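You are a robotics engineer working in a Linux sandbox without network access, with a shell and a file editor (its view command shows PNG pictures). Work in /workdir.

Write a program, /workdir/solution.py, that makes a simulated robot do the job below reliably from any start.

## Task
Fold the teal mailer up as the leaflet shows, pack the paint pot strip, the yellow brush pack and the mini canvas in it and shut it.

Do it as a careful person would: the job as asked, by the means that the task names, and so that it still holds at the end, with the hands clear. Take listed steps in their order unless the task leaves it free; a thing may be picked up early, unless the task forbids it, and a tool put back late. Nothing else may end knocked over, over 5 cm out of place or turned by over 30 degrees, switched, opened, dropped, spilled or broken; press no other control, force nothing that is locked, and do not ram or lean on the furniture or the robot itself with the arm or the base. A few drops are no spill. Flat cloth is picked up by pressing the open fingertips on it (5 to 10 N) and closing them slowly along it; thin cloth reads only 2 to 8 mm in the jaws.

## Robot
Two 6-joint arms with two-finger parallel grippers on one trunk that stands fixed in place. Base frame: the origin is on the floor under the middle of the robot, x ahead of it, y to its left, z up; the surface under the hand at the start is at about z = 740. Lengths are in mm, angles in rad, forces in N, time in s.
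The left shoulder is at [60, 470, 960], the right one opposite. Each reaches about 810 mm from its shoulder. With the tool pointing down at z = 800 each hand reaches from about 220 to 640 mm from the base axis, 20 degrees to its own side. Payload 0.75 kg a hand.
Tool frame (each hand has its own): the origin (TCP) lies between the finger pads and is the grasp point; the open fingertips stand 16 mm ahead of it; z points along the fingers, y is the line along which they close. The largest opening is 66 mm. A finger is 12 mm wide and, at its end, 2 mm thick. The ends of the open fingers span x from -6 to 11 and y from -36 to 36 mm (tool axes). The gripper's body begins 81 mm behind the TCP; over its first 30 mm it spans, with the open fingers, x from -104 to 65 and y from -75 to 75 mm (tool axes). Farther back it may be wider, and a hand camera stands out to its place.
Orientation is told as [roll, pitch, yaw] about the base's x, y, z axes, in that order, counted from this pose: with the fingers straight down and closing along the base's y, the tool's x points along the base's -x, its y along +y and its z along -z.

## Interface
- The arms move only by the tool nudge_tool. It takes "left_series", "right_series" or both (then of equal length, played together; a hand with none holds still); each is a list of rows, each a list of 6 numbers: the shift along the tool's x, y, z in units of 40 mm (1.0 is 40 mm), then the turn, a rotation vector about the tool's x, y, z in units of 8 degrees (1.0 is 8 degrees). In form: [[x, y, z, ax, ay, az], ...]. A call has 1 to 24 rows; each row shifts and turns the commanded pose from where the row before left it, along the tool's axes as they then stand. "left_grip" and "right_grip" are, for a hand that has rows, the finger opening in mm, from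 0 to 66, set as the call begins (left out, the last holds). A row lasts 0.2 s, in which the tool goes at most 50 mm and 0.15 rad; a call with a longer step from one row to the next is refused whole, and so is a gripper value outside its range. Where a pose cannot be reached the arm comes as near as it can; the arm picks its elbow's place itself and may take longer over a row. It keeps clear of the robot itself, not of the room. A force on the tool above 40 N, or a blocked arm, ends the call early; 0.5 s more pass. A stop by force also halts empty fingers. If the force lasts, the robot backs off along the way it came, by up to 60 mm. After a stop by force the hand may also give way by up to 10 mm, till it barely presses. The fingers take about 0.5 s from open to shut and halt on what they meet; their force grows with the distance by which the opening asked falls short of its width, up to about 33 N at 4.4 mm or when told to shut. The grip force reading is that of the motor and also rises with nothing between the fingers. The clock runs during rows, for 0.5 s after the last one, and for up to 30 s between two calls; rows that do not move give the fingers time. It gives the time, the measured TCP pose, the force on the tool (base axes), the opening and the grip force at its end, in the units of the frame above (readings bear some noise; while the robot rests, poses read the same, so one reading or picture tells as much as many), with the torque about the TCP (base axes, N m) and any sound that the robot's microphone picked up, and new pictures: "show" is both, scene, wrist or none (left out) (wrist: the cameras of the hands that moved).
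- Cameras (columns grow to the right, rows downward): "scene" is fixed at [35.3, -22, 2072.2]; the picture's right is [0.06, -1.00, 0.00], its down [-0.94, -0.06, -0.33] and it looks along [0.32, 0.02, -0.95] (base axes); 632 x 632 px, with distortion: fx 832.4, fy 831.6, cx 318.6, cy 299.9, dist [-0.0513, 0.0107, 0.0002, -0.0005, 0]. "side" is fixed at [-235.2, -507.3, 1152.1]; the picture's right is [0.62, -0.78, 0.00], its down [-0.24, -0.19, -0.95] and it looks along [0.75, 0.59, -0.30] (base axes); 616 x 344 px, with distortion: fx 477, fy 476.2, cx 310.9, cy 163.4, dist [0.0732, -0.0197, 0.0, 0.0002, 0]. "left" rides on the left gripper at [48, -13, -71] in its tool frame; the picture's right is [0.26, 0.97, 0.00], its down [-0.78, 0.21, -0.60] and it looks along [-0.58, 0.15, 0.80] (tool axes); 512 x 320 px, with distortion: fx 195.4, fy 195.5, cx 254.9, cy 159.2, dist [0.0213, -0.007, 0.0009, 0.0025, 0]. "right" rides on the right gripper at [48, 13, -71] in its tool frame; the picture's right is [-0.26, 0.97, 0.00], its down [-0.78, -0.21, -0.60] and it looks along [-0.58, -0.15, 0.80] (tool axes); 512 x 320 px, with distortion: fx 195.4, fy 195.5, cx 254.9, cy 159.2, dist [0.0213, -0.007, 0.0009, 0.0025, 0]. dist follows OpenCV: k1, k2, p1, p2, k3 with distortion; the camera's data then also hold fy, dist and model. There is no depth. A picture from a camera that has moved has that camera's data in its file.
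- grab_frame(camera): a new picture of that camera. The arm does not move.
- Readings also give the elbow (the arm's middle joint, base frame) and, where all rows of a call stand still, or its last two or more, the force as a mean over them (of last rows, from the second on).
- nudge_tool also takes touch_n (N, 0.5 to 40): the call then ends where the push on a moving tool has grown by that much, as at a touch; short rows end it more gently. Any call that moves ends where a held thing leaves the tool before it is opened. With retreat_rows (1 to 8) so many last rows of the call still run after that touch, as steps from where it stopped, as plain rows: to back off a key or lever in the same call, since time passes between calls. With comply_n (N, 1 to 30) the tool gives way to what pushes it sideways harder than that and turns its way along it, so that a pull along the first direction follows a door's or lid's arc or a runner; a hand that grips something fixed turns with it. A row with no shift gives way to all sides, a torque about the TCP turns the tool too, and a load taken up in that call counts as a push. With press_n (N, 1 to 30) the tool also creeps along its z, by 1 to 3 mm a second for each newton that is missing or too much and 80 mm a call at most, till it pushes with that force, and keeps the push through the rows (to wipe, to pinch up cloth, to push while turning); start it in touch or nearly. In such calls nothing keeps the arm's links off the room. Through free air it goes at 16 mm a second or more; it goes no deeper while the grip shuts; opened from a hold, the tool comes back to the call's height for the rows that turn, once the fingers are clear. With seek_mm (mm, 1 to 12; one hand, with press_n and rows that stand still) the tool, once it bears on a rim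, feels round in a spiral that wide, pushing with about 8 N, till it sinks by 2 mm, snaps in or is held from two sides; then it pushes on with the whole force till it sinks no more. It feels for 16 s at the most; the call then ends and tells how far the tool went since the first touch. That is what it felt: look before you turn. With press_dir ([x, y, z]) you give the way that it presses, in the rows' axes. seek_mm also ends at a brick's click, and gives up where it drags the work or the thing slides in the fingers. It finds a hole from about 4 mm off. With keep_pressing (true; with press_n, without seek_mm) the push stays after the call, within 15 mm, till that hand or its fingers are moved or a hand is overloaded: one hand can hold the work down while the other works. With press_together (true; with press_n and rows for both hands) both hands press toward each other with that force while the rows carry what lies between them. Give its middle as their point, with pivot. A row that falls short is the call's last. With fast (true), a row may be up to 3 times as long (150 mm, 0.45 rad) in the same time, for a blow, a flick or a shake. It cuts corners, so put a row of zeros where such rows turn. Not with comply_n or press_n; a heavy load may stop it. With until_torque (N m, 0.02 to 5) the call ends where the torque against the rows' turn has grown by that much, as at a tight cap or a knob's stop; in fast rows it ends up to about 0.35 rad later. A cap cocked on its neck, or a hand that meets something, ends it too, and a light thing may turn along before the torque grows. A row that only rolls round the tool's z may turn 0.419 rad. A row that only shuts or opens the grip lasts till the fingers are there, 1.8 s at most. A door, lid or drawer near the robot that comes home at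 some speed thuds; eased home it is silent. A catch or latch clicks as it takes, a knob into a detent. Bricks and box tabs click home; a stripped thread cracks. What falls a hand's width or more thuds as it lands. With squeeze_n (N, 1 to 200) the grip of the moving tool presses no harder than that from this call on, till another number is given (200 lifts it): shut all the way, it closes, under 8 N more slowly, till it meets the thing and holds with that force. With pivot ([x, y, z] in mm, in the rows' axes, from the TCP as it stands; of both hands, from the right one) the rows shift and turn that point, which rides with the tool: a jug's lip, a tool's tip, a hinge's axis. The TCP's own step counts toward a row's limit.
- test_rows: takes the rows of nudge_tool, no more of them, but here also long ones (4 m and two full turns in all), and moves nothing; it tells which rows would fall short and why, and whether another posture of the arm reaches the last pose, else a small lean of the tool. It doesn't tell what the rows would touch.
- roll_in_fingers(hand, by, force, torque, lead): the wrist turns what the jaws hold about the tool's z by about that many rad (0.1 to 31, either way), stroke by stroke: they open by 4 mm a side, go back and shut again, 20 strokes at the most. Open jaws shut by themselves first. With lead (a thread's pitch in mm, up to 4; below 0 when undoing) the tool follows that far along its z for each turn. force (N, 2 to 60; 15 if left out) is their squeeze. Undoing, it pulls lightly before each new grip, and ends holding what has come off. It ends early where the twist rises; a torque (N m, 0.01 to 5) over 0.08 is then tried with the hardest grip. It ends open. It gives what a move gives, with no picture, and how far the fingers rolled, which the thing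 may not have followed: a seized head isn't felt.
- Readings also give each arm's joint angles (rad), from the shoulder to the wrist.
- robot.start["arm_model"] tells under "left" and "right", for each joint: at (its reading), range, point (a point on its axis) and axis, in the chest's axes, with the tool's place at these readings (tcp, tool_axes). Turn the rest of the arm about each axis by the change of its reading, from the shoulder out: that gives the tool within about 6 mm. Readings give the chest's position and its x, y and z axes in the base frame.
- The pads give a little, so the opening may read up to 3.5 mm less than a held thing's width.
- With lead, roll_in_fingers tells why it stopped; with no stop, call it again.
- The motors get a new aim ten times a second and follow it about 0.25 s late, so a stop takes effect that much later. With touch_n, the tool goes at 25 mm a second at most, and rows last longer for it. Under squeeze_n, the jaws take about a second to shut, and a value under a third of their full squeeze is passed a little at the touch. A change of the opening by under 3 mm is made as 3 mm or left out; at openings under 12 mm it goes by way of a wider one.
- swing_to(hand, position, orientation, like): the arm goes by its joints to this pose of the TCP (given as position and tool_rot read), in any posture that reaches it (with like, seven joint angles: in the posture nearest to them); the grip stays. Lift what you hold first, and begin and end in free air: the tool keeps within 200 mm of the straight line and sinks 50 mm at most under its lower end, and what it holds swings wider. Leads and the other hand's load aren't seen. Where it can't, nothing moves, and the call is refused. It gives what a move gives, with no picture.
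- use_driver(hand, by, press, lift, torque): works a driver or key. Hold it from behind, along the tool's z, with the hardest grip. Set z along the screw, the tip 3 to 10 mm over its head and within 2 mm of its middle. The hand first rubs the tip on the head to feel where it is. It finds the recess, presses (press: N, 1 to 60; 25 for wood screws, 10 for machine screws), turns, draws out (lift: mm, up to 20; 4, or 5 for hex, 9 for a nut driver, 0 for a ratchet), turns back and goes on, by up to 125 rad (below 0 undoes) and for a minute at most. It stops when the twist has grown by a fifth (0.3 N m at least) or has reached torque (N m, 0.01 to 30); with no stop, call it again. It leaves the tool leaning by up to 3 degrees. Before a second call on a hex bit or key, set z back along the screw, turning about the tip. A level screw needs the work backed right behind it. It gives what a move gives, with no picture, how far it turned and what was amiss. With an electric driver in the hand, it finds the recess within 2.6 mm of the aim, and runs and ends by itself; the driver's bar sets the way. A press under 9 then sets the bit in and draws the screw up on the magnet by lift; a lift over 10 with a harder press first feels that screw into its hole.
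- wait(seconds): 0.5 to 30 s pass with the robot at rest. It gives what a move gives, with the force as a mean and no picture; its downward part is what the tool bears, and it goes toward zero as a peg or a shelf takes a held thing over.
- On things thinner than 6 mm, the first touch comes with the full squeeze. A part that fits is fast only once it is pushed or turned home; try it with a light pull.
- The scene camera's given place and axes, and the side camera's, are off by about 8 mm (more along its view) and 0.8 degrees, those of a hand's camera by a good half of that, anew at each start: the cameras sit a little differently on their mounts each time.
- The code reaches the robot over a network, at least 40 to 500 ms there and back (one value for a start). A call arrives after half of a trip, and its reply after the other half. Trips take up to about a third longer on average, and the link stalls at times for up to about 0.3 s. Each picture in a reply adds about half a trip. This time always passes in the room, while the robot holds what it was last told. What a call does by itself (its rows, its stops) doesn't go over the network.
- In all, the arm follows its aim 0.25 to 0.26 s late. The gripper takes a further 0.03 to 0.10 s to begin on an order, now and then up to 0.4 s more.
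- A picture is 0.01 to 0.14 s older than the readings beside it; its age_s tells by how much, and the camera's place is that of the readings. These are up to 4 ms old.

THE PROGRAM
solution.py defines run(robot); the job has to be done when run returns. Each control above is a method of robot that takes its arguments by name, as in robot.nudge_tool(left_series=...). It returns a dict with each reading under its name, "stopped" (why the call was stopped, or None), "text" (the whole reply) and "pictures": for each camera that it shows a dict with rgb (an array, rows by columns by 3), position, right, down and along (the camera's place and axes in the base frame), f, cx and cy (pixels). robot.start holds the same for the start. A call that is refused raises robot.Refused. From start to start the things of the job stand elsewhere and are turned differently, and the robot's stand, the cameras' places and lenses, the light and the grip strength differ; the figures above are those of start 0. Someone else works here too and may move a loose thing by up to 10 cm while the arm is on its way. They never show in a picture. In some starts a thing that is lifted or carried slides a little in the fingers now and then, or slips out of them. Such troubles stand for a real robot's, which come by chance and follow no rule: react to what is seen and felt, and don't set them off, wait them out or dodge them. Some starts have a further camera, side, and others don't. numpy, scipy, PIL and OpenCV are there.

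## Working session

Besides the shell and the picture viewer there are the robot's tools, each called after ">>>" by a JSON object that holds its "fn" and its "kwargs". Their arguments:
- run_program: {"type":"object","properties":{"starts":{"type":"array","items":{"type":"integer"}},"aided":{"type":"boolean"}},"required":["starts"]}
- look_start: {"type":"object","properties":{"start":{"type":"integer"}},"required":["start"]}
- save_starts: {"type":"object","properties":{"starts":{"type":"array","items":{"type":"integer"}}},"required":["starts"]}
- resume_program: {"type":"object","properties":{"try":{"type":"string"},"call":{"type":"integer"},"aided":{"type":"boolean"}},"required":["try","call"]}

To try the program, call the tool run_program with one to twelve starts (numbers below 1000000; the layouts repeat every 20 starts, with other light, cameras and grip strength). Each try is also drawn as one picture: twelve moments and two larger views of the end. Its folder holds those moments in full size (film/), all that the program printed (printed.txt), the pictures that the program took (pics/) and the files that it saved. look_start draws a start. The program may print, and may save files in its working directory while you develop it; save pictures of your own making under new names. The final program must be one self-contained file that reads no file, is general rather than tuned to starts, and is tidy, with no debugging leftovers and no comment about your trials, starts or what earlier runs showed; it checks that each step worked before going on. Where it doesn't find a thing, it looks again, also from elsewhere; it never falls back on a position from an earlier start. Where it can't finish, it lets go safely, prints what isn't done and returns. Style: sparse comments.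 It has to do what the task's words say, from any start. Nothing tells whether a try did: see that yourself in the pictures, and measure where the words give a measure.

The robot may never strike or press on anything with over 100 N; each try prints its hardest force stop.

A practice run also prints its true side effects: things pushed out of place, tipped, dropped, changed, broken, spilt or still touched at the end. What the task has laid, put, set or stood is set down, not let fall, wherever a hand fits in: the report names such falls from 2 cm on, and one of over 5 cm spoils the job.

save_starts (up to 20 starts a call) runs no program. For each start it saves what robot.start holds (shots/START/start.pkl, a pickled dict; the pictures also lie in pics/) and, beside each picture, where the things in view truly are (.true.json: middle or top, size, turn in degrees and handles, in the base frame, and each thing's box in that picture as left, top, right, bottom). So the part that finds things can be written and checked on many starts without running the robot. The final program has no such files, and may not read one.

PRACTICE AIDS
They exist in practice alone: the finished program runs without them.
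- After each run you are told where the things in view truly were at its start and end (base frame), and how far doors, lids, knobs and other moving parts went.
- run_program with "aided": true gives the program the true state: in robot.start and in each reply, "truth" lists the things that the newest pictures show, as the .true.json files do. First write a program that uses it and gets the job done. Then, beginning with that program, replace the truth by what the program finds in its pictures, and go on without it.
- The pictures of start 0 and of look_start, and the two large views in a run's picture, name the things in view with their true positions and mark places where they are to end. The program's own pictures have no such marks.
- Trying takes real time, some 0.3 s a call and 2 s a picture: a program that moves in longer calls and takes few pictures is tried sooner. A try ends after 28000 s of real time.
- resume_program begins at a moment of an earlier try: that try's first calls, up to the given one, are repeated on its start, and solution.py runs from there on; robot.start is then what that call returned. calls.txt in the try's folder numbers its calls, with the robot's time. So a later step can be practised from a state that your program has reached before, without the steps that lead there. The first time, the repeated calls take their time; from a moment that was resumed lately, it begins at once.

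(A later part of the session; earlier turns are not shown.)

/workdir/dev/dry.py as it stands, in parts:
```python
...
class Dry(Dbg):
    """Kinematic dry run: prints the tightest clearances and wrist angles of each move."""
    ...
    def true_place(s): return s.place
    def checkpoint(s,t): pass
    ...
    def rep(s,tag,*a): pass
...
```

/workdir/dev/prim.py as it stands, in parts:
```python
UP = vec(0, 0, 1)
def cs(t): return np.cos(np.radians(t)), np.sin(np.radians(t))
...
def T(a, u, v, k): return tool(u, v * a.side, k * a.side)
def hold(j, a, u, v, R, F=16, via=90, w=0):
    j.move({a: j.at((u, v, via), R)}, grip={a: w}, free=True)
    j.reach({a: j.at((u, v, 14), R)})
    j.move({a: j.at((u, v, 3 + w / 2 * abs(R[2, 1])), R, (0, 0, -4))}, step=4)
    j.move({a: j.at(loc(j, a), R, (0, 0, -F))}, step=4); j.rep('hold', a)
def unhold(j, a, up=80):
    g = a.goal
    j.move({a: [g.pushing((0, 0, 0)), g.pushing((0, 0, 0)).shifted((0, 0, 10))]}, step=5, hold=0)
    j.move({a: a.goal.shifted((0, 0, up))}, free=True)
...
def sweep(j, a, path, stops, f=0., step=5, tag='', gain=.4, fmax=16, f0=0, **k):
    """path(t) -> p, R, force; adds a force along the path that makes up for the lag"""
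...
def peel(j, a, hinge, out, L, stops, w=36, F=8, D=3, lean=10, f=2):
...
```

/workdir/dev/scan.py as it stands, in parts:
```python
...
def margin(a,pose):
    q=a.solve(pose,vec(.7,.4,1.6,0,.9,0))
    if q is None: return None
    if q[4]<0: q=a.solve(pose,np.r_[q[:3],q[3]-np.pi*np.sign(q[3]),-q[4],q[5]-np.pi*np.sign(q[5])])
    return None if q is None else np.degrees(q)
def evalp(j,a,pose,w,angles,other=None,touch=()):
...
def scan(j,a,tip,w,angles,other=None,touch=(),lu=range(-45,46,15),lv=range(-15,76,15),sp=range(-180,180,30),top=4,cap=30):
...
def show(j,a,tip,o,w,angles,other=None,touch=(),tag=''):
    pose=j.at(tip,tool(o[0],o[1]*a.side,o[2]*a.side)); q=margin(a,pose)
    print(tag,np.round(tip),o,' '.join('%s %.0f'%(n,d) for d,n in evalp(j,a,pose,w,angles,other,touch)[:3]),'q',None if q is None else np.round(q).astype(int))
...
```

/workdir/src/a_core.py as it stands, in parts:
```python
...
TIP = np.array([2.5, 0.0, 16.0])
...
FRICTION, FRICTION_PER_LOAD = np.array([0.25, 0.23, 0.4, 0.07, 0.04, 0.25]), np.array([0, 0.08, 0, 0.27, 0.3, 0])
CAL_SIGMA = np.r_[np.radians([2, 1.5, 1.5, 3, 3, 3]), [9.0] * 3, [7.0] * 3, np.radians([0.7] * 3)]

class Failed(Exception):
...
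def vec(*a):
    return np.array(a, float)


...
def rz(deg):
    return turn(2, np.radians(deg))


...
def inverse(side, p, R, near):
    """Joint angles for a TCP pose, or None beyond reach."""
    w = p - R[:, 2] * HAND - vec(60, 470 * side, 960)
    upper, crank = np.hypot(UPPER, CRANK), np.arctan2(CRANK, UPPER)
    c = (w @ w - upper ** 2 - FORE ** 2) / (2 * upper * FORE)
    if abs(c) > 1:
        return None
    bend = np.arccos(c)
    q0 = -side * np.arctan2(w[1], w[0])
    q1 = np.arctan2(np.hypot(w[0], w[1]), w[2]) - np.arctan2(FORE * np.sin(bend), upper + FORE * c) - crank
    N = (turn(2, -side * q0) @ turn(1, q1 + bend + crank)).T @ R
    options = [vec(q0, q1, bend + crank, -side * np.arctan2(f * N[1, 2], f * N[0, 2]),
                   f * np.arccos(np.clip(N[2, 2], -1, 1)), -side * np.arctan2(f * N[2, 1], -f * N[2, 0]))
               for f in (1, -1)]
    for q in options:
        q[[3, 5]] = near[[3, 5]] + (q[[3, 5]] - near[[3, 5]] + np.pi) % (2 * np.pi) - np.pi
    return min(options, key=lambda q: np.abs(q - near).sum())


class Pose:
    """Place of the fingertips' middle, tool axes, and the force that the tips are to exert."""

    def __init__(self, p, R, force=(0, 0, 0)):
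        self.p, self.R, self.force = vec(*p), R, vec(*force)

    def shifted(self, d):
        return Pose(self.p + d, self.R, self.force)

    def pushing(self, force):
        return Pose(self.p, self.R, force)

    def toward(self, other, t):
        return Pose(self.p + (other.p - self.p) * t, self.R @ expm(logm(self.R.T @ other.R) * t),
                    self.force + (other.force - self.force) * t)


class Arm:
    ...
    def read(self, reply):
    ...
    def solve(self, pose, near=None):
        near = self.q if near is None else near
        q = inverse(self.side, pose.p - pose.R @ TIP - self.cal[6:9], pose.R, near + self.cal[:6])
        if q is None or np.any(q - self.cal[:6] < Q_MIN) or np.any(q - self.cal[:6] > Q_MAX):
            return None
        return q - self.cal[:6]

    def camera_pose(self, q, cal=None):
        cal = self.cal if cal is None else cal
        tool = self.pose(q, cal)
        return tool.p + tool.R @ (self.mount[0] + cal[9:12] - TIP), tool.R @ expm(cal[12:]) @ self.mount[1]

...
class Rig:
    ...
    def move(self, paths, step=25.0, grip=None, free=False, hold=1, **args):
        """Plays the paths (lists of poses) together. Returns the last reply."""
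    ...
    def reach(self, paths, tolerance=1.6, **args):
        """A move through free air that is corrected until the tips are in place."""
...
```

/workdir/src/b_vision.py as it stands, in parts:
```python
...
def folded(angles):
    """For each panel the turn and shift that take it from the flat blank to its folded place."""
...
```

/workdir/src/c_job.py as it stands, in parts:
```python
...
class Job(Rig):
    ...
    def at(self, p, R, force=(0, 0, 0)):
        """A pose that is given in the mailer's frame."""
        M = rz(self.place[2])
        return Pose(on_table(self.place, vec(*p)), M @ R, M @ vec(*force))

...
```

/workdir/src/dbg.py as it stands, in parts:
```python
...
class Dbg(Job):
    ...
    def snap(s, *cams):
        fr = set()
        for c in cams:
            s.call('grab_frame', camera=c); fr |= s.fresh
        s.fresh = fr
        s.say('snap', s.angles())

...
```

>>> {"fn": "resume_program", "kwargs": {"try": "022_start16", "call": 101, "aided": true}}

```text
start 16: the program ran to its end; ended at 289 s after 12 calls; force stops 0; side effects: kit box is still touched; picture: runs/025_start16/film.png
truly, at the start (base frame, mm): teal mailer middle [350.0, -20.0, 741.0], turned -93.0 degrees; paint pot strip middle [442.0, 382.0, 749.0], turned 10.0 degrees; teal mailer inside top [354.0, -20.0, 743.0], turned -93.0 degrees; yellow brush pack middle [593.0, -249.0, 748.0], turned 50.0 degrees; mini canvas middle [454.0, -358.0, 748.0], turned 92.0 degrees; teal mailer left wall top middle [360.0, 146.0, 741.0], turned to 0.0 degrees (shut 90.0, open 0.0); teal mailer left inner wall middle [362.0, 178.0, 741.0], turned to 0.0 degrees (shut 90.0, open 0.0); teal mailer left outer wall middle [358.0, 113.0, 741.0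], turned to 0.0 degrees (shut 90.0, open 0.0); teal mailer left back ear middle [447.0, 102.0, 741.0], turned to 0.0 degrees (shut 90.0, open 0.0); teal mailer left front ear middle [268.0, 112.0, 741.0], turned to -0.0 degrees (shut 90.0, open 0.0); teal mailer left lid wing middle [538.0, 83.0, 741.0], turned to 0.0 degrees (shut 90.0, open 0.0); teal mailer back wall middle [441.0, -25.0, 741.0], turned to -0.0 degrees (shut 90.0, open 0.0); teal mailer right wall top middle [341.0, -185.0, 741.0], turned to 0.0 degrees (shut 90.0, open 0.0); teal mailer right inner wall middle [339.0, -218.0, 741.0], turned to 0.0 degrees (shut 90.0, open 0.0); teal mailer right outer wall middle [343.0, -153.0, 741.0], turned to 0.0 degrees (shut 90.0, open 0.0); teal mailer right back ear middle [433.0, -152.0, 741.0], turned to 0.0 degrees (shut 90.0, open 0.0)
truly, at the end (base frame, mm): teal mailer middle [325.0, -5.0, 741.0], turned -92.0 degrees; paint pot strip middle [442.0, 382.0, 749.0], turned 10.0 degrees; teal mailer inside top [329.0, -5.0, 743.0], turned -92.0 degrees; yellow brush pack middle [593.0, -249.0, 748.0], turned 50.0 degrees; mini canvas middle [454.0, -358.0, 748.0], turned 92.0 degrees; teal mailer right outer wall middle [321.0, -138.0, 742.0], turned to 0.3 degrees (shut 90.0, open 0.0); teal mailer front wall middle [235.0, -2.0, 742.0], turned to 0.2 degrees (shut 90.0, open 0.0); teal mailer right front ear middle [232.0, -130.0, 742.0], turned to 0.3 degrees (shut 90.0, open 0.0); teal mailer right wall top middle [320.0, -171.0, 742.0], turned to -0.0 degrees (shut 90.0, open 0.0); teal mailer right back ear middle [411.0, -136.0, 745.0], turned to 0.1 degrees (shut 90.0, open 0.0); teal mailer back wall middle [416.0, -8.0, 745.0], turned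 to 6.1 degrees (shut 90.0, open 0.0); teal mailer right inner wall middle [319.0, -203.0, 742.0], turned to -0.0 degrees (shut 90.0, open 0.0); teal mailer left back ear middle [419.0, 119.0, 745.0], turned to 0.1 degrees (shut 90.0, open 0.0); teal mailer left lid wing middle [510.0, 102.0, 759.0], turned to 13.4 degrees (shut 90.0, open 0.0); teal mailer left outer wall middle [330.0, 128.0, 742.0], turned to 0.1 degrees (shut 90.0, open 0.0); teal mailer left front ear middle [240.0, 125.0, 742.0], turned to 0.0 degrees (shut 90.0, open 0.0)
truly, parts that move: teal mailer left wall top turns from 90 (shut) to 0 (open) degrees: 0 at the start, -0.1 to 0 on the way, -0.1 at the end; teal mailer left inner wall turns from 90 (shut) to 0 (open) degrees: 0 at the start, 0 to 0 on the way, 0 at the end; teal mailer left outer wall turns from 90 (shut) to 0 (open) degrees: 0 at the start, 0 to 0.1 on the way, 0.1 at the end; teal mailer left back ear turns from 90 (shut) to 0 (open) degrees: 0 at the start, 0 to 0.1 on the way, 0.1 at the end; teal mailer left front ear turns from 90 (shut) to 0 (open) degrees: -0 at the start, -0 to -0 on the way, 0 at the end; teal mailer left lid wing turns from 90 (shut) to 0 (open) degrees: 0 at the start, -0.3 to 51.4 on the way, 13.4 at the end; teal mailer back wall turns from 90 (shut) to 0 (open) degrees: -0 at the start, -0 to 41.3 on the way, 6.1 at the end; teal mailer right wall top turns from 90 (shut) to 0 (open) degrees: 0 at the start, 0 to 0 on the way, -0 at the end
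103 flat L [184.2 127.4   6. ] e[-5.8 -0.6  3. ] F[-15  10  25] w0 | box [0.5 1.  0.2] t0 z0 
104 snap box [0.6 0.9 0.2] t0 z0 
105 up L [ 99.2 103.8 159.6] e[-0.3  0.4  2. ] F[ 4 -3 -1] w0 | box [-0.  1.  0.] t0 z0 bw=8 llw=15
106 snap box [-0.  1.  0.] t0 z0 bw=8 llw=15
108 flat L [183.3 128.5   5.9] e[-6.7  0.5  2.9] F[-15  10  25] w0 | box [ 1.8  0.7 -0.6] t0 z0 
110 up L [100.1 104.8 159.1] e[0.6 1.4 1.5] F[ 5 -3 -1] w0 | box [ 2.  1. -1.] t0 z0 bw=6 llw=13
111 snap box [ 2.  1. -1.] t0 z0 bw=6 llw=13
113 snap box [ 2.  1. -1.] t0 z0 bw=6 llw=13
```

```bash
cd /workdir; cat > dev/x10.py <<'E'
def experiment(j):
    L, R = j.arms
    hold(j, R, 165, -50, T(R, -15, 25, -20), 20)
    peel(j, L, (180, 92, 1.35), (0, 1), 49.5, [0, 15, 35, 55, 78])
    def grip(t, w, r=22):
        M, o = folded({'back wall': t, 'left lid wing': w})['left lid wing']
        return M @ vec(162, 92 + r, 1.35) + o, M @ T(L, 0, 90, 0)
    j.reach({L: [j.at(*grip(0, 48, 80)), j.at(*grip(0, 48, 55))]}, grip={L: 26})
    j.reach({L: j.at(*grip(0, 48))}, step=8); j.rep('round', L)
    j.move({L: L.goal}, grip={L: 0}, hold=4); j.rep('pinch', L)
    unhold(j, R)
    j.place = j.true_place()
    hold(j, R, -15, 20, T(R, -20, 15, -90), 21)
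    j.checkpoint('wing')
    def path(t, N=0):
        p, M = grip(t, np.interp(t, [0, 30, 60, 90, 120, 150, 165], [48, 40, 20, 0, -20, -28, -30]))
        return p, M, -vec(cs(t)[0], 0, cs(t)[1]) * np.interp(t, [0, 60, 98, 120, 160], [0, 2, 13, 9, 0])
    f = sweep(j, L, path, [0, 15, 30, 45, 60, 80, 98], f=2, tag='back', show='wrist')
    j.checkpoint('98')
    unhold(j, R, 10); j.rep('let go', L)
    j.move({R: [R.goal.shifted((-40, -80, 40)), j.at((-80, -240, 170), T(R, -10, 15, -90))]}, free=True); j.snap('scene')
    sweep(j, L, path, [98, 115, 130, 145, 160], f=f, f0=f, tag='back', show='wrist', fmax=16)
    j.snap('scene')
    sweep(j, L, lambda t: path(t)[:2] + (UP * -4,), [160, 135, 110, 86], f=0, tag='back', fmax=0, show='wrist')
    j.move({L: L.goal.pushing((0, 0, 0))}, grip={L: 60}, hold=3); j.rep('open', L)
    j.move({L: L.goal.shifted((0, 70, 30))}, step=10); j.snap('scene', 'left')
    j.checkpoint('back')
E
dev/mk x10 && python3 dev/dry.py "[(327,-3,0)]"; dev/mk x10 runs/014_start16/state_A.txt
```

```text
28 sweep 703   left J5min 79 jump 2 elbow 113 J46 168
32 a pose is out of the left arm's reach [('experiment', 745), ('sweep', 703), ('move', 242)]
```

>>> {"fn": "resume_program", "kwargs": {"try": "014_start16", "call": 59, "aided": true}}

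```text
start 16: the program ran to its end; ended at 204 s after 34 calls; force stops 0; side effects: kit box left dust is still touched; picture: runs/026_start16/film.png
truly, at the start (base frame, mm): teal mailer middle [350.0, -20.0, 741.0], turned -93.0 degrees; paint pot strip middle [442.0, 382.0, 749.0], turned 10.0 degrees; teal mailer inside top [354.0, -20.0, 743.0], turned -93.0 degrees; yellow brush pack middle [593.0, -249.0, 748.0], turned 50.0 degrees; mini canvas middle [454.0, -358.0, 748.0], turned 92.0 degrees; teal mailer left wall top middle [360.0, 146.0, 741.0], turned to 0.0 degrees (shut 90.0, open 0.0); teal mailer left inner wall middle [362.0, 178.0, 741.0], turned to 0.0 degrees (shut 90.0, open 0.0); teal mailer left outer wall middle [358.0, 113.0, 741.0], turned to 0.0 degrees (shut 90.0, open 0.0); teal mailer left back ear middle [447.0, 102.0, 741.0], turned to 0.0 degrees (shut 90.0, open 0.0); teal mailer left front ear middle [268.0, 112.0, 741.0], turned to -0.0 degrees (shut 90.0, open 0.0); teal mailer left lid wing middle [538.0, 83.0, 741.0], turned to 0.0 degrees (shut 90.0, open 0.0); teal mailer back wall middle [441.0, -25.0, 741.0], turned to -0.0 degrees (shut 90.0, open 0.0); teal mailer right wall top middle [341.0, -185.0, 741.0], turned to 0.0 degrees (shut 90.0, open 0.0); teal mailer right inner wall middle [339.0, -218.0, 741.0], turned to 0.0 degrees (shut 90.0, open 0.0); teal mailer right outer wall middle [343.0, -153.0, 741.0], turned to 0.0 degrees (shut 90.0, open 0.0); teal mailer right back ear middle [433.0, -152.0, 741.0], turned to 0.0 degrees (shut 90.0, open 0.0)
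truly, at the end (base frame, mm): teal mailer middle [323.0, -3.0, 742.0], turned -90.0 degrees; paint pot strip middle [442.0, 382.0, 749.0], turned 10.0 degrees; teal mailer inside top [327.0, -3.0, 743.0], turned -90.0 degrees; yellow brush pack middle [593.0, -249.0, 748.0], turned 50.0 degrees; mini canvas middle [454.0, -358.0, 748.0], turned 92.0 degrees; teal mailer left lid wing middle [372.0, 111.0, 861.0], turned to -3.8 degrees (shut 90.0, open 0.0); teal mailer left back ear middle [382.0, 124.0, 770.0], turned to 0.1 degrees (shut 90.0, open 0.0); teal mailer left outer wall middle [322.0, 130.0, 742.0], turned to 0.3 degrees (shut 90.0, open 0.0); teal mailer left wall top middle [322.0, 162.0, 742.0], turned to -0.1 degrees (shut 90.0, open 0.0); teal mailer lid middle [371.0, -3.0, 860.0], turned to 4.4 degrees (shut 90.0, open 0.0); teal mailer left inner wall middle [322.0, 195.0, 742.0], turned to -0.0 degrees (shut 90.0, open 0.0); teal mailer back wall middle [382.0, -3.0, 771.0], turned to 94.2 degrees (shut 90.0, open 0.0); teal mailer tuck flap middle [358.0, -3.0, 945.0], turned to 0.1 degrees (shut 90.0, open 0.0); teal mailer left front ear middle [233.0, 123.0, 742.0], turned to 0.2 degrees (shut 90.0, open 0.0); teal mailer right lid wing middle [371.0, -117.0, 862.0], turned to 0.3 degrees (shut 90.0, open 0.0); teal mailer right inner wall middle [324.0, -202.0, 743.0], turned to 0.0 degrees (shut 90.0, open 0.0)
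truly, parts that move: teal mailer left wall top turns from 90 (shut) to 0 (open) degrees: 0 at the start, -0.1 to 0 on the way, -0.1 at the end; teal mailer left inner wall turns from 90 (shut) to 0 (open) degrees: 0 at the start, 0 to 0 on the way, -0 at the end; teal mailer left outer wall turns from 90 (shut) to 0 (open) degrees: 0 at the start, 0 to 0.3 on the way, 0.3 at the end; teal mailer left back ear turns from 90 (shut) to 0 (open) degrees: 0 at the start, 0 to 0.1 on the way, 0.1 at the end; teal mailer left front ear turns from 90 (shut) to 0 (open) degrees: -0 at the start, -0 to 0.2 on the way, 0.2 at the end; teal mailer left lid wing turns from 90 (shut) to 0 (open) degrees: 0 at the start, -3.8 to 81.1 on the way, -3.8 at the end; teal mailer back wall turns from 90 (shut) to 0 (open) degrees: -0 at the start, -0.1 to 94.2 on the way, 94.2 at the end; teal mailer right wall top turns from 90 (shut) to 0 (open) degrees: 0 at the start, 0 to 0 on the way, -0 at the end
.2 0.1] t0 z1 
67 in L [179.7 123.3   6.1] e[-0.3 -0.5  0.1] F[-7 10  5] w37 | box [0.3 0.3 0.1] t0 z1 
68 peel 15 f 2.0 lag 3.8 L [179.5 122.4  15.2] e[-0.1  0.9 -3.7] F[-1  5 -4] w37 | box [-0.1  0.3 -0. ] t0 z1 llw=11
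69 peel 35 f 3.2 lag 5.8 L [179.7 117.6  29.7] e[ 0.   3.3 -4.7] F[-1  8 -3] w37 | box [-0.1  0.3 -0. ] t0 z1 llw=29
70 peel 55 f 4.9 lag -3.1 L [179.8  99.8  48.8] e[ 0.1 -2.3  2.2] F[-8 11  6] w37 | box [-0.1  0.3 -0. ] t0 z1 llw=59
71 peel 78 f 3.9 lag -1.8 L [179.3  82.5  55.9] e[-0.4 -1.6  1.4] F[-6  8  9] w36 | box [-0.1  0.3 -0. ] t0 z1 llw=81
72 off box [-0.1  0.3 -0. ] t0 z1 llw=40
76 round L [162.4 106.7  17.5] e[ 0.4  0.  -0.2] F[ 5 -3 -3] w26 | box [-0.1  0.3 -0. ] t0 z1 llw=40
77 pinch L [162.2 105.9  18.3] e[ 0.2 -0.8  0.6] F[ 4 -3  0] w2 | box [-0.1  0.3 -0. ] t0 z1 llw=47
83 hold R [-13.7  18.4   5.5] e[ 0.4 -0.2  0.2] F[ 1  2 20] w0 | box [0. 0. 0.] t0 z0 llw=48
83 checkpoint wing
84 back 15 f 2.0 lag 0.6 L [154.3 106.5  41.4] e[-0.3 -1.3 -0.7] F[ 8 -6 -6] w2 | box [0. 0. 0.] t0 z0 bw=13 llw=44 lid=2
85 back 30 f 2.2 lag 1.0 L [141.3 108.1  62.5] e[-0.2 -0.8 -1.4] F[ 7 -5 -4] w2 | box [-1. -0.  0.] t0 z0 bw=27 llw=40 lid=4
86 back 45 f 2.6 lag -0.7 L [123.8 110.3  80.2] e[-0.9 -0.8 -0. ] F[ 5 -4  0] w2 | box [-1. -0.  0.] t0 z0 bw=43 llw=31 lid=3
87 back 60 f 2.4 lag -0.0 L [105.1 111.9  92. ] e[-0.1 -0.8 -0.1] F[ 4 -2  3] w2 | box [-1. -0.  0.] t0 z0 bw=58 llw=21 lid=4
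88 back 80 f 2.4 lag 1.6 L [ 78.  113.1 100.7] e[ 1.6 -0.8 -0. ] F[ 3 -2  9] w2 | box [-1. -0.  0.] t0 z0 bw=77 llw=8 lid=5
89 back 98 f 3.0 lag 3.7 L [ 53.2 113.  101.9] e[ 3.6 -0.9  0.8] F[ 0 -1 16] w2 | box [-1. -0.  0.] t0 z0 bw=94 llw=-3 lid=5
89 checkpoint 98
91 let go L [ 52.2 113.4 101.7] e[ 2.7 -0.5  0.6] F[-1  0 12] w2 | box [-1. -0.  0.] t0 z1 bw=94 llw=-4 lid=4
93 snap box [-1. -0.  0.] t0 z1 bw=94 llw=-4 lid=4
93 Traceback (most recent call last):
  File "solution.py", line 658, in run
    experiment(j)
    ~~~~~~~~~~^^^
  File "solution.py", line 745, in experiment
    sweep(j, L, path, [98, 115, 130, 145, 160], f=f, f0=f, tag='back', show='wrist', fmax=16)
    ~~~~~^^^^^^^^^^^^^^^^^^^^^^^^^^^^^^^^^^^^^^^^^^^^^^^^^^^^^^^^^^^^^^^^^^^^^^^^^^^^^^^^^^^^
  File "solution.py", line 703, in sweep
    j.move({a: ps[1:]}, step=30, hold=0, **k)
    ~~~~~~^^^^^^^^^^^^^^^^^^^^^^^^^^^^^^^^^^^
  File "solution.py", line 242, in move
    raise Failed('a pose is out of the %s arm\'s reach' % arm.name)
<run_path>.Failed: a pose is out of the left arm's reach
```

```bash
cd /workdir; cat > tmp/t4.py <<'E'
exec(open('/workdir/dev/scan.py').read())
j=Dry((335,0,0)); L,R=j.arms
for k in (0,-90,90,-170,170): show(j,L,vec(180,123,6),(0,10,k),36,{})
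for dg in (15,22,30):
  print(dg)
  for t in (0,30,60,90,110,130,150,165):
    w=np.interp(t, [0, 30, 60, 90, 120, 150, 165], [48, 40, 20, 0, -20, -28, -30])
    A={'back wall': t, 'left lid wing': w}
    M,o=folded(A)['left lid wing']
    pose=j.at(M@vec(162,114,1.35)+o, M@rz(-dg)@T(L,0,90,180)); q=margin(L,pose)
    print(t,np.round(q),' '.join('%s %.0f'%(n,d) for d,n in evalp(j,L,pose,3,A,None,('left lid wing',))[:3]))
E
python3 tmp/t4.py
```

```text
 [180. 123.   6.] (0, 10, 0) L.f+1/left lid wing 0 L.f-1/left lid wing 6 L.f-1/lid 11 q [34 55 60 10 60 30]
 [180. 123.   6.] (0, 10, -90) L.f+1/left lid wing 3 L.f-1/left lid wing 3 L.f+1/lid 25 q [ 34  55  60  10  60 -60]
 [180. 123.   6.] (0, 10, 90) L.f+1/left lid wing 3 L.f-1/left lid wing 3 L.f+1/lid 24 q [ 34  54  61  10  59 119]
 [180. 123.   6.] (0, 10, -170) L.f-1/left lid wing 0 L.f+1/left lid wing 5 L.f+1/lid 9 q [  34   54   61   10   59 -140]
 [180. 123.   6.] (0, 10, 170) L.f-1/left lid wing 0 L.f+1/left lid wing 5 L.f+1/lid 9 q [  34   54   62   10   59 -160]
15AttributeError: 'NoneType' object has no attribute 'rint'

The above exception was the direct cause of the following exception:

Traceback (most recent call last):
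  File "/workdir/tmp/t4.py", line 11, in <module>
    print(t,np.round(q),' '.join('%s %.0f'%(n,d) for d,n in evalp(j,L,pose,3,A,None,('left lid wing',))[:3]))
            ~~~~~~~~^^^
TypeError: loop of ufunc does not support argument 0 of type NoneType which has no callable rint method
```

```bash
cd /workdir; cat > tmp/t4.py <<'E'
exec(open('/workdir/dev/scan.py').read())
j=Dry((335,0,0)); L,R=j.arms
for k,dg in ((0,0),(180,10),(180,20),(180,30)):
  print(k,dg)
  for t in (0,30,60,90,110,130,150,165):
    w=np.interp(t, [0, 30, 60, 90, 120, 150, 165], [48, 40, 20, 0, -20, -28, -30])
    A={'back wall': t, 'left lid wing': w}
    M,o=folded(A)['left lid wing']
    pose=j.at(M@vec(162,114,1.35)+o, M@rz(-dg)@T(L,0,90,k)); q=inverse(1,pose.p-pose.R@TIP,pose.R,vec(.7,.4,1.6,0,.9,0))
    if q is None: print(t,None); continue
    if q[4]<0: q=inverse(1,pose.p-pose.R@TIP,pose.R,np.r_[q[:3],q[3]-np.pi*np.sign(q[3]),-q[4],q[5]-np.pi*np.sign(q[5])])
    print(t,np.round(np.degrees(q)),' '.join('%s %.0f'%(n,d) for d,n in evalp(j,L,pose,3,A,None,('left lid wing',))[:3]))
print(j.robot.start['arm_model']['left'])
E
python3 tmp/t4.py
```

```text
0 0
0 [ 26.  48.  82.  59.  45. -15.] L.f+1/lid 21 L.f-1/lid 21 L.f+1/left back ear 35
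30 [ 29.  36. 108. 112.  33. -86.] L.f+1/lid 21 L.f-1/lid 21 L.f+1/left back ear 34
60 [  26.   41.  117.  128.   66. -134.] L.f+1/lid 21 L.f-1/lid 21 L.f+1/left back ear 32
90 [  23.   46.  113.  111.   82. -161.] L.f+1/lid 21 L.f-1/lid 21 L.f+1/left back ear 31
110 [  23.   45.  110.   97.   82. -175.] L.f+1/lid 21 L.f-1/lid 21 L.cam/left inner wall 27
130 [ 25.  41. 113.  90.  74. 170.] L.f+1/lid 21 L.f-1/lid 21 L.cam/left inner wall 26
150 [ 29.  37. 120.  93.  63. 149.] L.rail/left inner wall 16 L.f+1/lid 21 L.f-1/lid 21
165 [ 33.  36. 126. 103.  55. 128.] L.rail/left inner wall 8 L.rail/table 15 L.f+1/lid 21
180 10
0 [ 25.  54.  72.  52.  58. 171.] L.f+1/lid 17 L.f-1/lid 17 L.rail/table 33
30 [ 28.  37. 101.  85.  36. 118.] L.f+1/lid 17 L.f-1/lid 17 L.f+1/back wall 37
60 [ 25.  37. 115. 116.  56.  56.] L.f+1/lid 17 L.f-1/lid 17 L.d405/left inner wall 23
90 [ 23.  41. 115. 107.  71.  24.] L.d405/table 15 L.f+1/lid 17 L.f-1/lid 17
110 [ 24.  39. 114.  97.  71.   8.] L.f+1/lid 17 L.f-1/lid 17 L.d405/table 19
130 [ 27.  35. 118.  93.  63. -11.] L.f+1/lid 17 L.f-1/lid 17 L.rail/left inner wall 32
150 [ 32.  32. 126. 103.  53. -36.] L.f+1/lid 17 L.f-1/lid 17 L.rail/left inner wall 21
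165 [ 36.  33. 131. 120.  50. -63.] L.rail/left inner wall 13 L.f+1/lid 17 L.f-1/lid 17
180 20
0 [ 24.  62.  57.  48.  74. 177.] L.f+1/lid 15 L.f-1/lid 15 L.rail/table 27
30 [ 26.  40.  92.  65.  45. 137.] L.f+1/lid 15 L.f-1/lid 15 L.f+1/back wall 35
60 [ 25.  34. 110.  99.  50.  72.] L.f+1/lid 15 L.f-1/lid 15 L.f+1/back wall 35
90 [ 24.  35. 115. 101.  61.  32.] L.f+1/lid 15 L.f-1/lid 15 L.f+1/back wall 35
110 [ 26.  33. 117.  95.  60.  12.] L.f+1/lid 15 L.f-1/lid 15 L.f+1/back wall 35
130 [ 30.  29. 123.  98.  52. -11.] L.f+1/lid 15 L.f-1/lid 15 L.f+1/back wall 35
150 [ 37.  27. 131. 117.  44. -44.] L.f+1/lid 15 L.f-1/lid 15 L.rail/left inner wall 29
165 [ 42.  31. 137. 141.  47. -75.] L.f+1/lid 15 L.f-1/lid 15 L.rail/left inner wall 16
180 30
0 [  24.   74.   32.   47.   92. -175.] L.f+1/lid 14 L.f-1/lid 14 L.rail/table 20
30 [ 26.  44.  81.  52.  57. 149.] L.f+1/lid 14 L.f-1/lid 14 L.cam/left lid wing 32
60 [ 26.  34. 104.  80.  48.  90.] L.f+1/lid 14 L.f-1/lid 14 L.cam/left lid wing 32
90 [ 27.  30. 114.  92.  51.  42.] L.f+1/lid 14 L.f-1/lid 14 L.cam/left lid wing 32
110 [ 29.  27. 119.  92.  48.  18.] L.f+1/lid 14 L.f-1/lid 14 L.cam/left lid wing 32
130 [ 35.  23. 127. 103.  39. -10.] L.f+1/lid 14 L.f-1/lid 14 L.cam/left lid wing 32
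150 [ 43.  24. 135. 137.  36. -55.] L.f+1/lid 14 L.f-1/lid 14 L.cam/left lid wing 32
165 [ 50.  30. 140. 164.  46. -88.] L.f+1/lid 14 L.f-1/lid 14 L.rail/left inner wall 18
{'at': [0.77789, 0.40666, 0.0, 1.29067, 0.00087, 1.4666, 0.77405], 'range': [[-3.05433, 3.05433], [-1.81514, 1.22173], [0.0, 0.0], [0.03491, 3.10669], [-3.05433, 3.05433], [-1.8326, 2.19911], [-3.05433, 3.05433]], 'point': [[60.0, 470.0, -48.0], [60.0, 470.0, 0.0], [60.0, 470.0, 0.0], [183.5, 348.3, 252.0], [324.9, 209.1, 226.7], [395.5, 139.5, 214.1], [393.8, 141.1, 109.3]], 'axis': [[0.0, 0.0, -1.0], [0.7017, 0.7125, 0.0], [0.0, 0.0, 0.0], [0.7017, 0.7125, 0.0], [-0.7067, 0.6961, 0.1264], [0.7016, 0.7125, -0.0009], [0.0167, -0.0151, 0.9997]], 'slides': [False, False, False, False, False, False, False], 'tcp': [392.3, 142.5, 14.4], 'tool_axes': [[-0.9999, 0.0027, 0.016], [0.0029, 0.9999, 0.0151], [-0.0159, 0.0151, -0.9998]]}
```

```bash
cd /workdir; python3 - <<'E'
s=open('src/a_core.py').read()
old=s[s.index("    options = [vec(q0, q1"):s.index("class Pose:")]
new='''    f = 1 if near[4] > 0 else -1
    q = vec(q0, q1, bend + crank, -side * np.arctan2(f * N[1, 2], f * N[0, 2]),
            f * np.arccos(np.clip(N[2, 2], -1, 1)), -side * np.arctan2(f * N[2, 1], -f * N[2, 0]))
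    q[[3, 5]] = near[[3, 5]] + (q[[3, 5]] - near[[3, 5]] + np.pi) % (2 * np.pi) - np.pi
    return q


'''
s=s.replace(old,new)
s=s.replace('''    def camera_pose(self, q, cal=None):''','''    def route(self, *poses):
        """Straight legs for the tips, on which the hand turns as the joints would have it."""
        path, last = [], self.goal
        for pose in poses:
            a, b = self.solve(last, UPRIGHT), self.solve(pose, UPRIGHT)
            if a is None or b is None:
                raise Failed('a pose is out of the %s arm\\'s reach' % self.name)
            n = int(np.abs(b - a)[3:].max() / 0.3) + 1
            path += [Pose(last.p + (pose.p - last.p) * k / n, self.pose(a + (b - a) * k / n).R)
                     for k in range(1, n)] + [pose]
            last = pose
        return path

    def camera_pose(self, q, cal=None):''')
s=s.replace("CAL_SIGMA =","UPRIGHT = np.array([0.7, 0.4, 1.6, 0, 0.9, 0])\nCAL_SIGMA =",1)
open('src/a_core.py','w').write(s)
s=open('dev/scan.py').read()
s=s.replace("    if q[4]<0: q=a.solve(pose,np.r_[q[:3],q[3]-np.pi*np.sign(q[3]),-q[4],q[5]-np.pi*np.sign(q[5])])\n","")
open('dev/scan.py','w').write(s)
s=open('dev/x10.py').read()
s=s.replace("vec(162, 92 + r, 1.35) + o, M @ T(L, 0, 90, 0)","vec(168, 92 + r, 1.35) + o, M @ rz(-10) @ T(L, 0, 90, 180)")
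s=s.replace("j.reach({L: [j.at(*grip(0, 48, 80)), j.at(*grip(0, 48, 55))]}, grip={L: 26})","j.reach({L: L.route(L.goal.shifted((0, 0, 40)), j.at(*grip(0, 41, 110))) + [j.at(*grip(0, 41, 58))]}, grip={L: 26})")
s=s.replace("grip(0, 48)","grip(0, 41)").replace("[48, 40, 20","[41, 36, 20")
open('dev/x10.py','w').write(s)
E
dev/mk x10 && python3 dev/dry.py "[(327,-3,0)]"; dev/mk x10 runs/014_start16/state_A.txt
```

```text
15 experiment 744   left J5min 61 jump 4 elbow 71 J46 160
16 experiment 745   left J5min 59 jump 1 elbow 74 J46 161
17 experiment 746   left J5min 59 jump 0 elbow 74 J46 161
24 sweep 716   left J5min 48 jump 8 elbow 74 J46 161
done (327, -3, 0) 45
```

>>> {"fn": "resume_program", "kwargs": {"try": "014_start16", "call": 59, "aided": true}}

```text
start 16: the program ran to its end; ended at 237 s after 54 calls; force stops 0; side effects: none; picture: runs/027_start16/film.png
truly, at the start (base frame, mm): teal mailer middle [350.0, -20.0, 741.0], turned -93.0 degrees; paint pot strip middle [442.0, 382.0, 749.0], turned 10.0 degrees; teal mailer inside top [354.0, -20.0, 743.0], turned -93.0 degrees; yellow brush pack middle [593.0, -249.0, 748.0], turned 50.0 degrees; mini canvas middle [454.0, -358.0, 748.0], turned 92.0 degrees; teal mailer left wall top middle [360.0, 146.0, 741.0], turned to 0.0 degrees (shut 90.0, open 0.0); teal mailer left inner wall middle [362.0, 178.0, 741.0], turned to 0.0 degrees (shut 90.0, open 0.0); teal mailer left outer wall middle [358.0, 113.0, 741.0], turned to 0.0 degrees (shut 90.0, open 0.0); teal mailer left back ear middle [447.0, 102.0, 741.0], turned to 0.0 degrees (shut 90.0, open 0.0); teal mailer left front ear middle [268.0, 112.0, 741.0], turned to -0.0 degrees (shut 90.0, open 0.0); teal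 mailer left lid wing middle [538.0, 83.0, 741.0], turned to 0.0 degrees (shut 90.0, open 0.0); teal mailer back wall middle [441.0, -25.0, 741.0], turned to -0.0 degrees (shut 90.0, open 0.0); teal mailer right wall top middle [341.0, -185.0, 741.0], turned to 0.0 degrees (shut 90.0, open 0.0); teal mailer right inner wall middle [339.0, -218.0, 741.0], turned to 0.0 degrees (shut 90.0, open 0.0); teal mailer right outer wall middle [343.0, -153.0, 741.0], turned to 0.0 degrees (shut 90.0, open 0.0); teal mailer right back ear middle [433.0, -152.0, 741.0], turned to 0.0 degrees (shut 90.0, open 0.0)
truly, at the end (base frame, mm): teal mailer middle [319.0, 0.0, 741.0], turned -90.0 degrees; paint pot strip middle [442.0, 382.0, 749.0], turned 10.0 degrees; teal mailer inside top [323.0, 0.0, 743.0], turned -90.0 degrees; yellow brush pack middle [593.0, -249.0, 748.0], turned 50.0 degrees; mini canvas middle [454.0, -358.0, 748.0], turned 92.0 degrees; teal mailer left lid wing middle [399.0, 114.0, 860.0], turned to 2.8 degrees (shut 90.0, open 0.0); teal mailer left back ear middle [389.0, 127.0, 769.0], turned to -4.3 degrees (shut 90.0, open 0.0); teal mailer left inner wall middle [319.0, 198.0, 742.0], turned to -0.0 degrees (shut 90.0, open 0.0); teal mailer left wall top middle [319.0, 166.0, 742.0], turned to -0.0 degrees (shut 90.0, open 0.0); teal mailer left outer wall middle [319.0, 133.0, 742.0], turned to 0.1 degrees (shut 90.0, open 0.0); teal mailer lid middle [399.0, 0.0, 859.0], turned to 6.4 degrees (shut 90.0, open 0.0); teal mailer right inner wall middle [318.0, -198.0, 742.0], turned to 0.0 degrees (shut 90.0, open 0.0); teal mailer tuck flap middle [409.0, 0.0, 944.0], turned to -1.2 degrees (shut 90.0, open 0.0); teal mailer right wall top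 middle [318.0, -166.0, 742.0], turned to -0.0 degrees (shut 90.0, open 0.0); teal mailer right lid wing middle [399.0, -114.0, 860.0], turned to 0.3 degrees (shut 90.0, open 0.0); teal mailer right front ear middle [228.0, -127.0, 742.0], turned to 0.5 degrees (shut 90.0, open 0.0)
truly, parts that move: teal mailer left wall top turns from 90 (shut) to 0 (open) degrees: 0 at the start, -0.1 to 0 on the way, -0 at the end; teal mailer left inner wall turns from 90 (shut) to 0 (open) degrees: 0 at the start, 0 to 0 on the way, -0 at the end; teal mailer left outer wall turns from 90 (shut) to 0 (open) degrees: 0 at the start, 0 to 0.3 on the way, 0.1 at the end; teal mailer left back ear turns from 90 (shut) to 0 (open) degrees: 0 at the start, -12.7 to 0.1 on the way, -4.3 at the end; teal mailer left front ear turns from 90 (shut) to 0 (open) degrees: -0 at the start, -0 to 0.3 on the way, 0.3 at the end; teal mailer left lid wing turns from 90 (shut) to 0 (open) degrees: 0 at the start, -24.1 to 81.2 on the way, 2.8 at the end; teal mailer back wall turns from 90 (shut) to 0 (open) degrees: -0 at the start, -0.1 to 143.3 on the way, 77.4 at the end; teal mailer right wall top turns from 90 (shut) to 0 (open) degrees: 0 at the start, 0 to 0 on the way, -0 at the end
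.9  1.3 -0. ] t0 z1 llw=81
75 off box [ 1.9  1.3 -0. ] t0 z1 llw=40
82 round L [168.2 109.3  14.6] e[ 0.2  0.7 -1.2] F[ 1 -1 -3] w26 | box [ 1.9  1.3 -0. ] t0 z1 llw=40
83 pinch L [167.3 107.4  16.3] e[-0.7 -1.2  0.6] F[ 2 -2  0] w2 | box [ 1.9  1.3 -0. ] t0 z1 llw=41
91 hold R [-13.9  18.9   5.3] e[ 0.5 -0.1  0.2] F[-1 -2 22] w0 | box [0. 0. 0.] t0 z0 bw=2 llw=41
91 checkpoint wing
92 back 15 f 2.0 lag 1.4 L [159.6 106.7  40.2] e[-1.2 -2.5 -2. ] F[ 7 -4 -6] w2 | box [0. 0. 0.] t0 z0 bw=13 llw=39 lid=3
93 back 30 f 2.6 lag 0.2 L [145.7 107.7  64.5] e[-1.6 -2.  -1.3] F[ 8 -6 -7] w2 | box [-0.  1.  0.] t0 z0 bw=29 llw=37 lid=3
94 back 45 f 2.6 lag 0.0 L [128.  109.6  82.2] e[-1.5 -1.8 -1.8] F[ 6 -5 -6] w2 | box [-0.  1.  0.] t0 z0 bw=44 llw=29 lid=3
95 back 60 f 2.6 lag -0.8 L [106.5 111.4  95.7] e[-1.8 -1.2 -1.6] F[ 4 -3  2] w2 | box [-0.  1.  0.] t0 z0 bw=59 llw=21 lid=3
96 back 80 f 2.3 lag -1.7 L [ 75.4 112.8 104.4] e[-2.1 -1.  -2.3] F[ 4 -5  5] w2 | box [-0.  1.  0.] t0 z0 bw=81 llw=8
97 back 98 f 1.6 lag 0.4 L [ 49.5 113.1 104.4] e[ 0.8 -0.8 -2.7] F[ 1 -6  1] w2 | box [-0.  1.  0.] t0 z0 bw=97 llw=-3 lid=2
97 checkpoint 98
99 let go L [ 49.6 114.2 104.7] e[ 0.9  0.3 -2.4] F[ 0 -2  2] w2 | box [-0.  2.  0.] t0 z1 bw=97 llw=-4 lid=2
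101 snap box [-0.  2.  0.] t0 z1 bw=97 llw=-5 lid=2
102 back 115 f 1.6 lag 5.8 L [ 28.5 115.1 100.1] e[ 6.3  2.  -0.4] F[ 1 -1  1] w2 | box [-0.  3.  0.] t0 z1 bw=109 llw=-15 lid=5
103 back 130 f 3.9 lag 2.9 L [  3.4 114.8  87.9] e[ 3.9  2.5 -0.5] F[ 2 -1  1] w2 | box [-2.  4. -1.] t0 z0 bw=127 llw=-21 lid=4
104 back 145 f 5.1 lag 7.2 L [-13.3 114.2  74. ] e[6.8 2.5 3.5] F[4 0 3] w2 | box [-3.  4. -1.] t0 z0 bw=137 lbe=-2 llw=-24 lid=8
105 back 160 f 8.0 lag 13.2 L [-25.9 111.8  58.2] e[ 9.   0.6 10.3] F[ 4  4 16] w3 | box [-5.  0. -1.] t0 z1 bw=142 lbe=-10 llw=-20 lid=20 tf=-6
106 snap box [-5.  0. -1.] t0 z1 bw=143 lbe=-13 llw=-20 lid=19 tf=-6
107 back 135 f 0.0 lag 0.3 L [ -7.3 113.3  83.2] e[0.2 1.2 0.3] F[-3  2  3] w2 | box [-8.  2. -1.] t0 z0 bw=130 lbe=-4 llw=-22 lid=6
108 back 110 f 0.0 lag -1.0 L [ 29.1 113.7 102.2] e[-0.8  0.3 -0.9] F[-4  1  2] w2 | box [-10.   3.  -1.] t0 z0 bw=104 lbe=-4 llw=-12 lid=6
109 back 86 f 0.0 lag -0.7 L [ 67.  115.5 104.3] e[-0.9  1.5 -3.3] F[ 2 -1 -4] w2 | box [-9.  4.  0.] t0 z1 bw=79 lbe=-4 llw=2 lid=6
110 open L [ 69.7 114.3 110.6] e[1.8 0.3 3. ] F[-1  1 -3] w60 | box [-8.  4.  0.] t0 z0 bw=77 lbe=-4 llw=3 lid=6
113 snap box [-8.  4.  0.] t0 z0 lbe=-4 llw=3 lid=6
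113 checkpoint back
```

```bash
cd /workdir; ls runs/027_start16/pics | tail -22; cat dev/mont.py
```

```text
131_scene.json
131_scene.png
132_left.json
132_left.png
133_left.json
133_left.png
134_left.json
134_left.png
135_left.json
135_left.png
136_scene.json
136_scene.png
137_left.json
137_left.png
138_left.json
138_left.png
139_left.json
139_left.png
142_scene.json
142_scene.png
143_left.json
143_left.png
import sys,cv2,numpy as np
# mont.py out cols scale files...
out,cols,sc=sys.argv[1],int(sys.argv[2]),float(sys.argv[3])
ims=[]
for f in sys.argv[4:]:
    crop=None
    if ':' in f: f,crop=f.split(':'); crop=[int(x) for x in crop.split(',')]
    im=cv2.imread(f)
    if im is None: continue
    if crop: im=im[crop[1]:crop[3],crop[0]:crop[2]]
    im=cv2.resize(im,None,fx=sc,fy=sc,interpolation=cv2.INTER_CUBIC if sc>1 else cv2.INTER_AREA)
    im=(255*(im/255.)**0.75).astype(np.uint8)
    cv2.putText(im,f.split('/')[-1][:-4],(3,14),0,0.5,(0,255,255),1)
    ims.append(im)
rows=[]
for i in range(0,len(ims),cols):
    r=ims[i:i+cols];H=max(a.shape[0] for a in r)
    rows.append(np.hstack([np.pad(a,((0,H-a.shape[0]),(0,2),(0,0))) for a in r]))
W=max(r.shape[1] for r in rows)
cv2.imwrite(out,np.vstack([np.pad(r,((0,2),(0,W-r.shape[1]),(0,0))) for r in rows]))
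```

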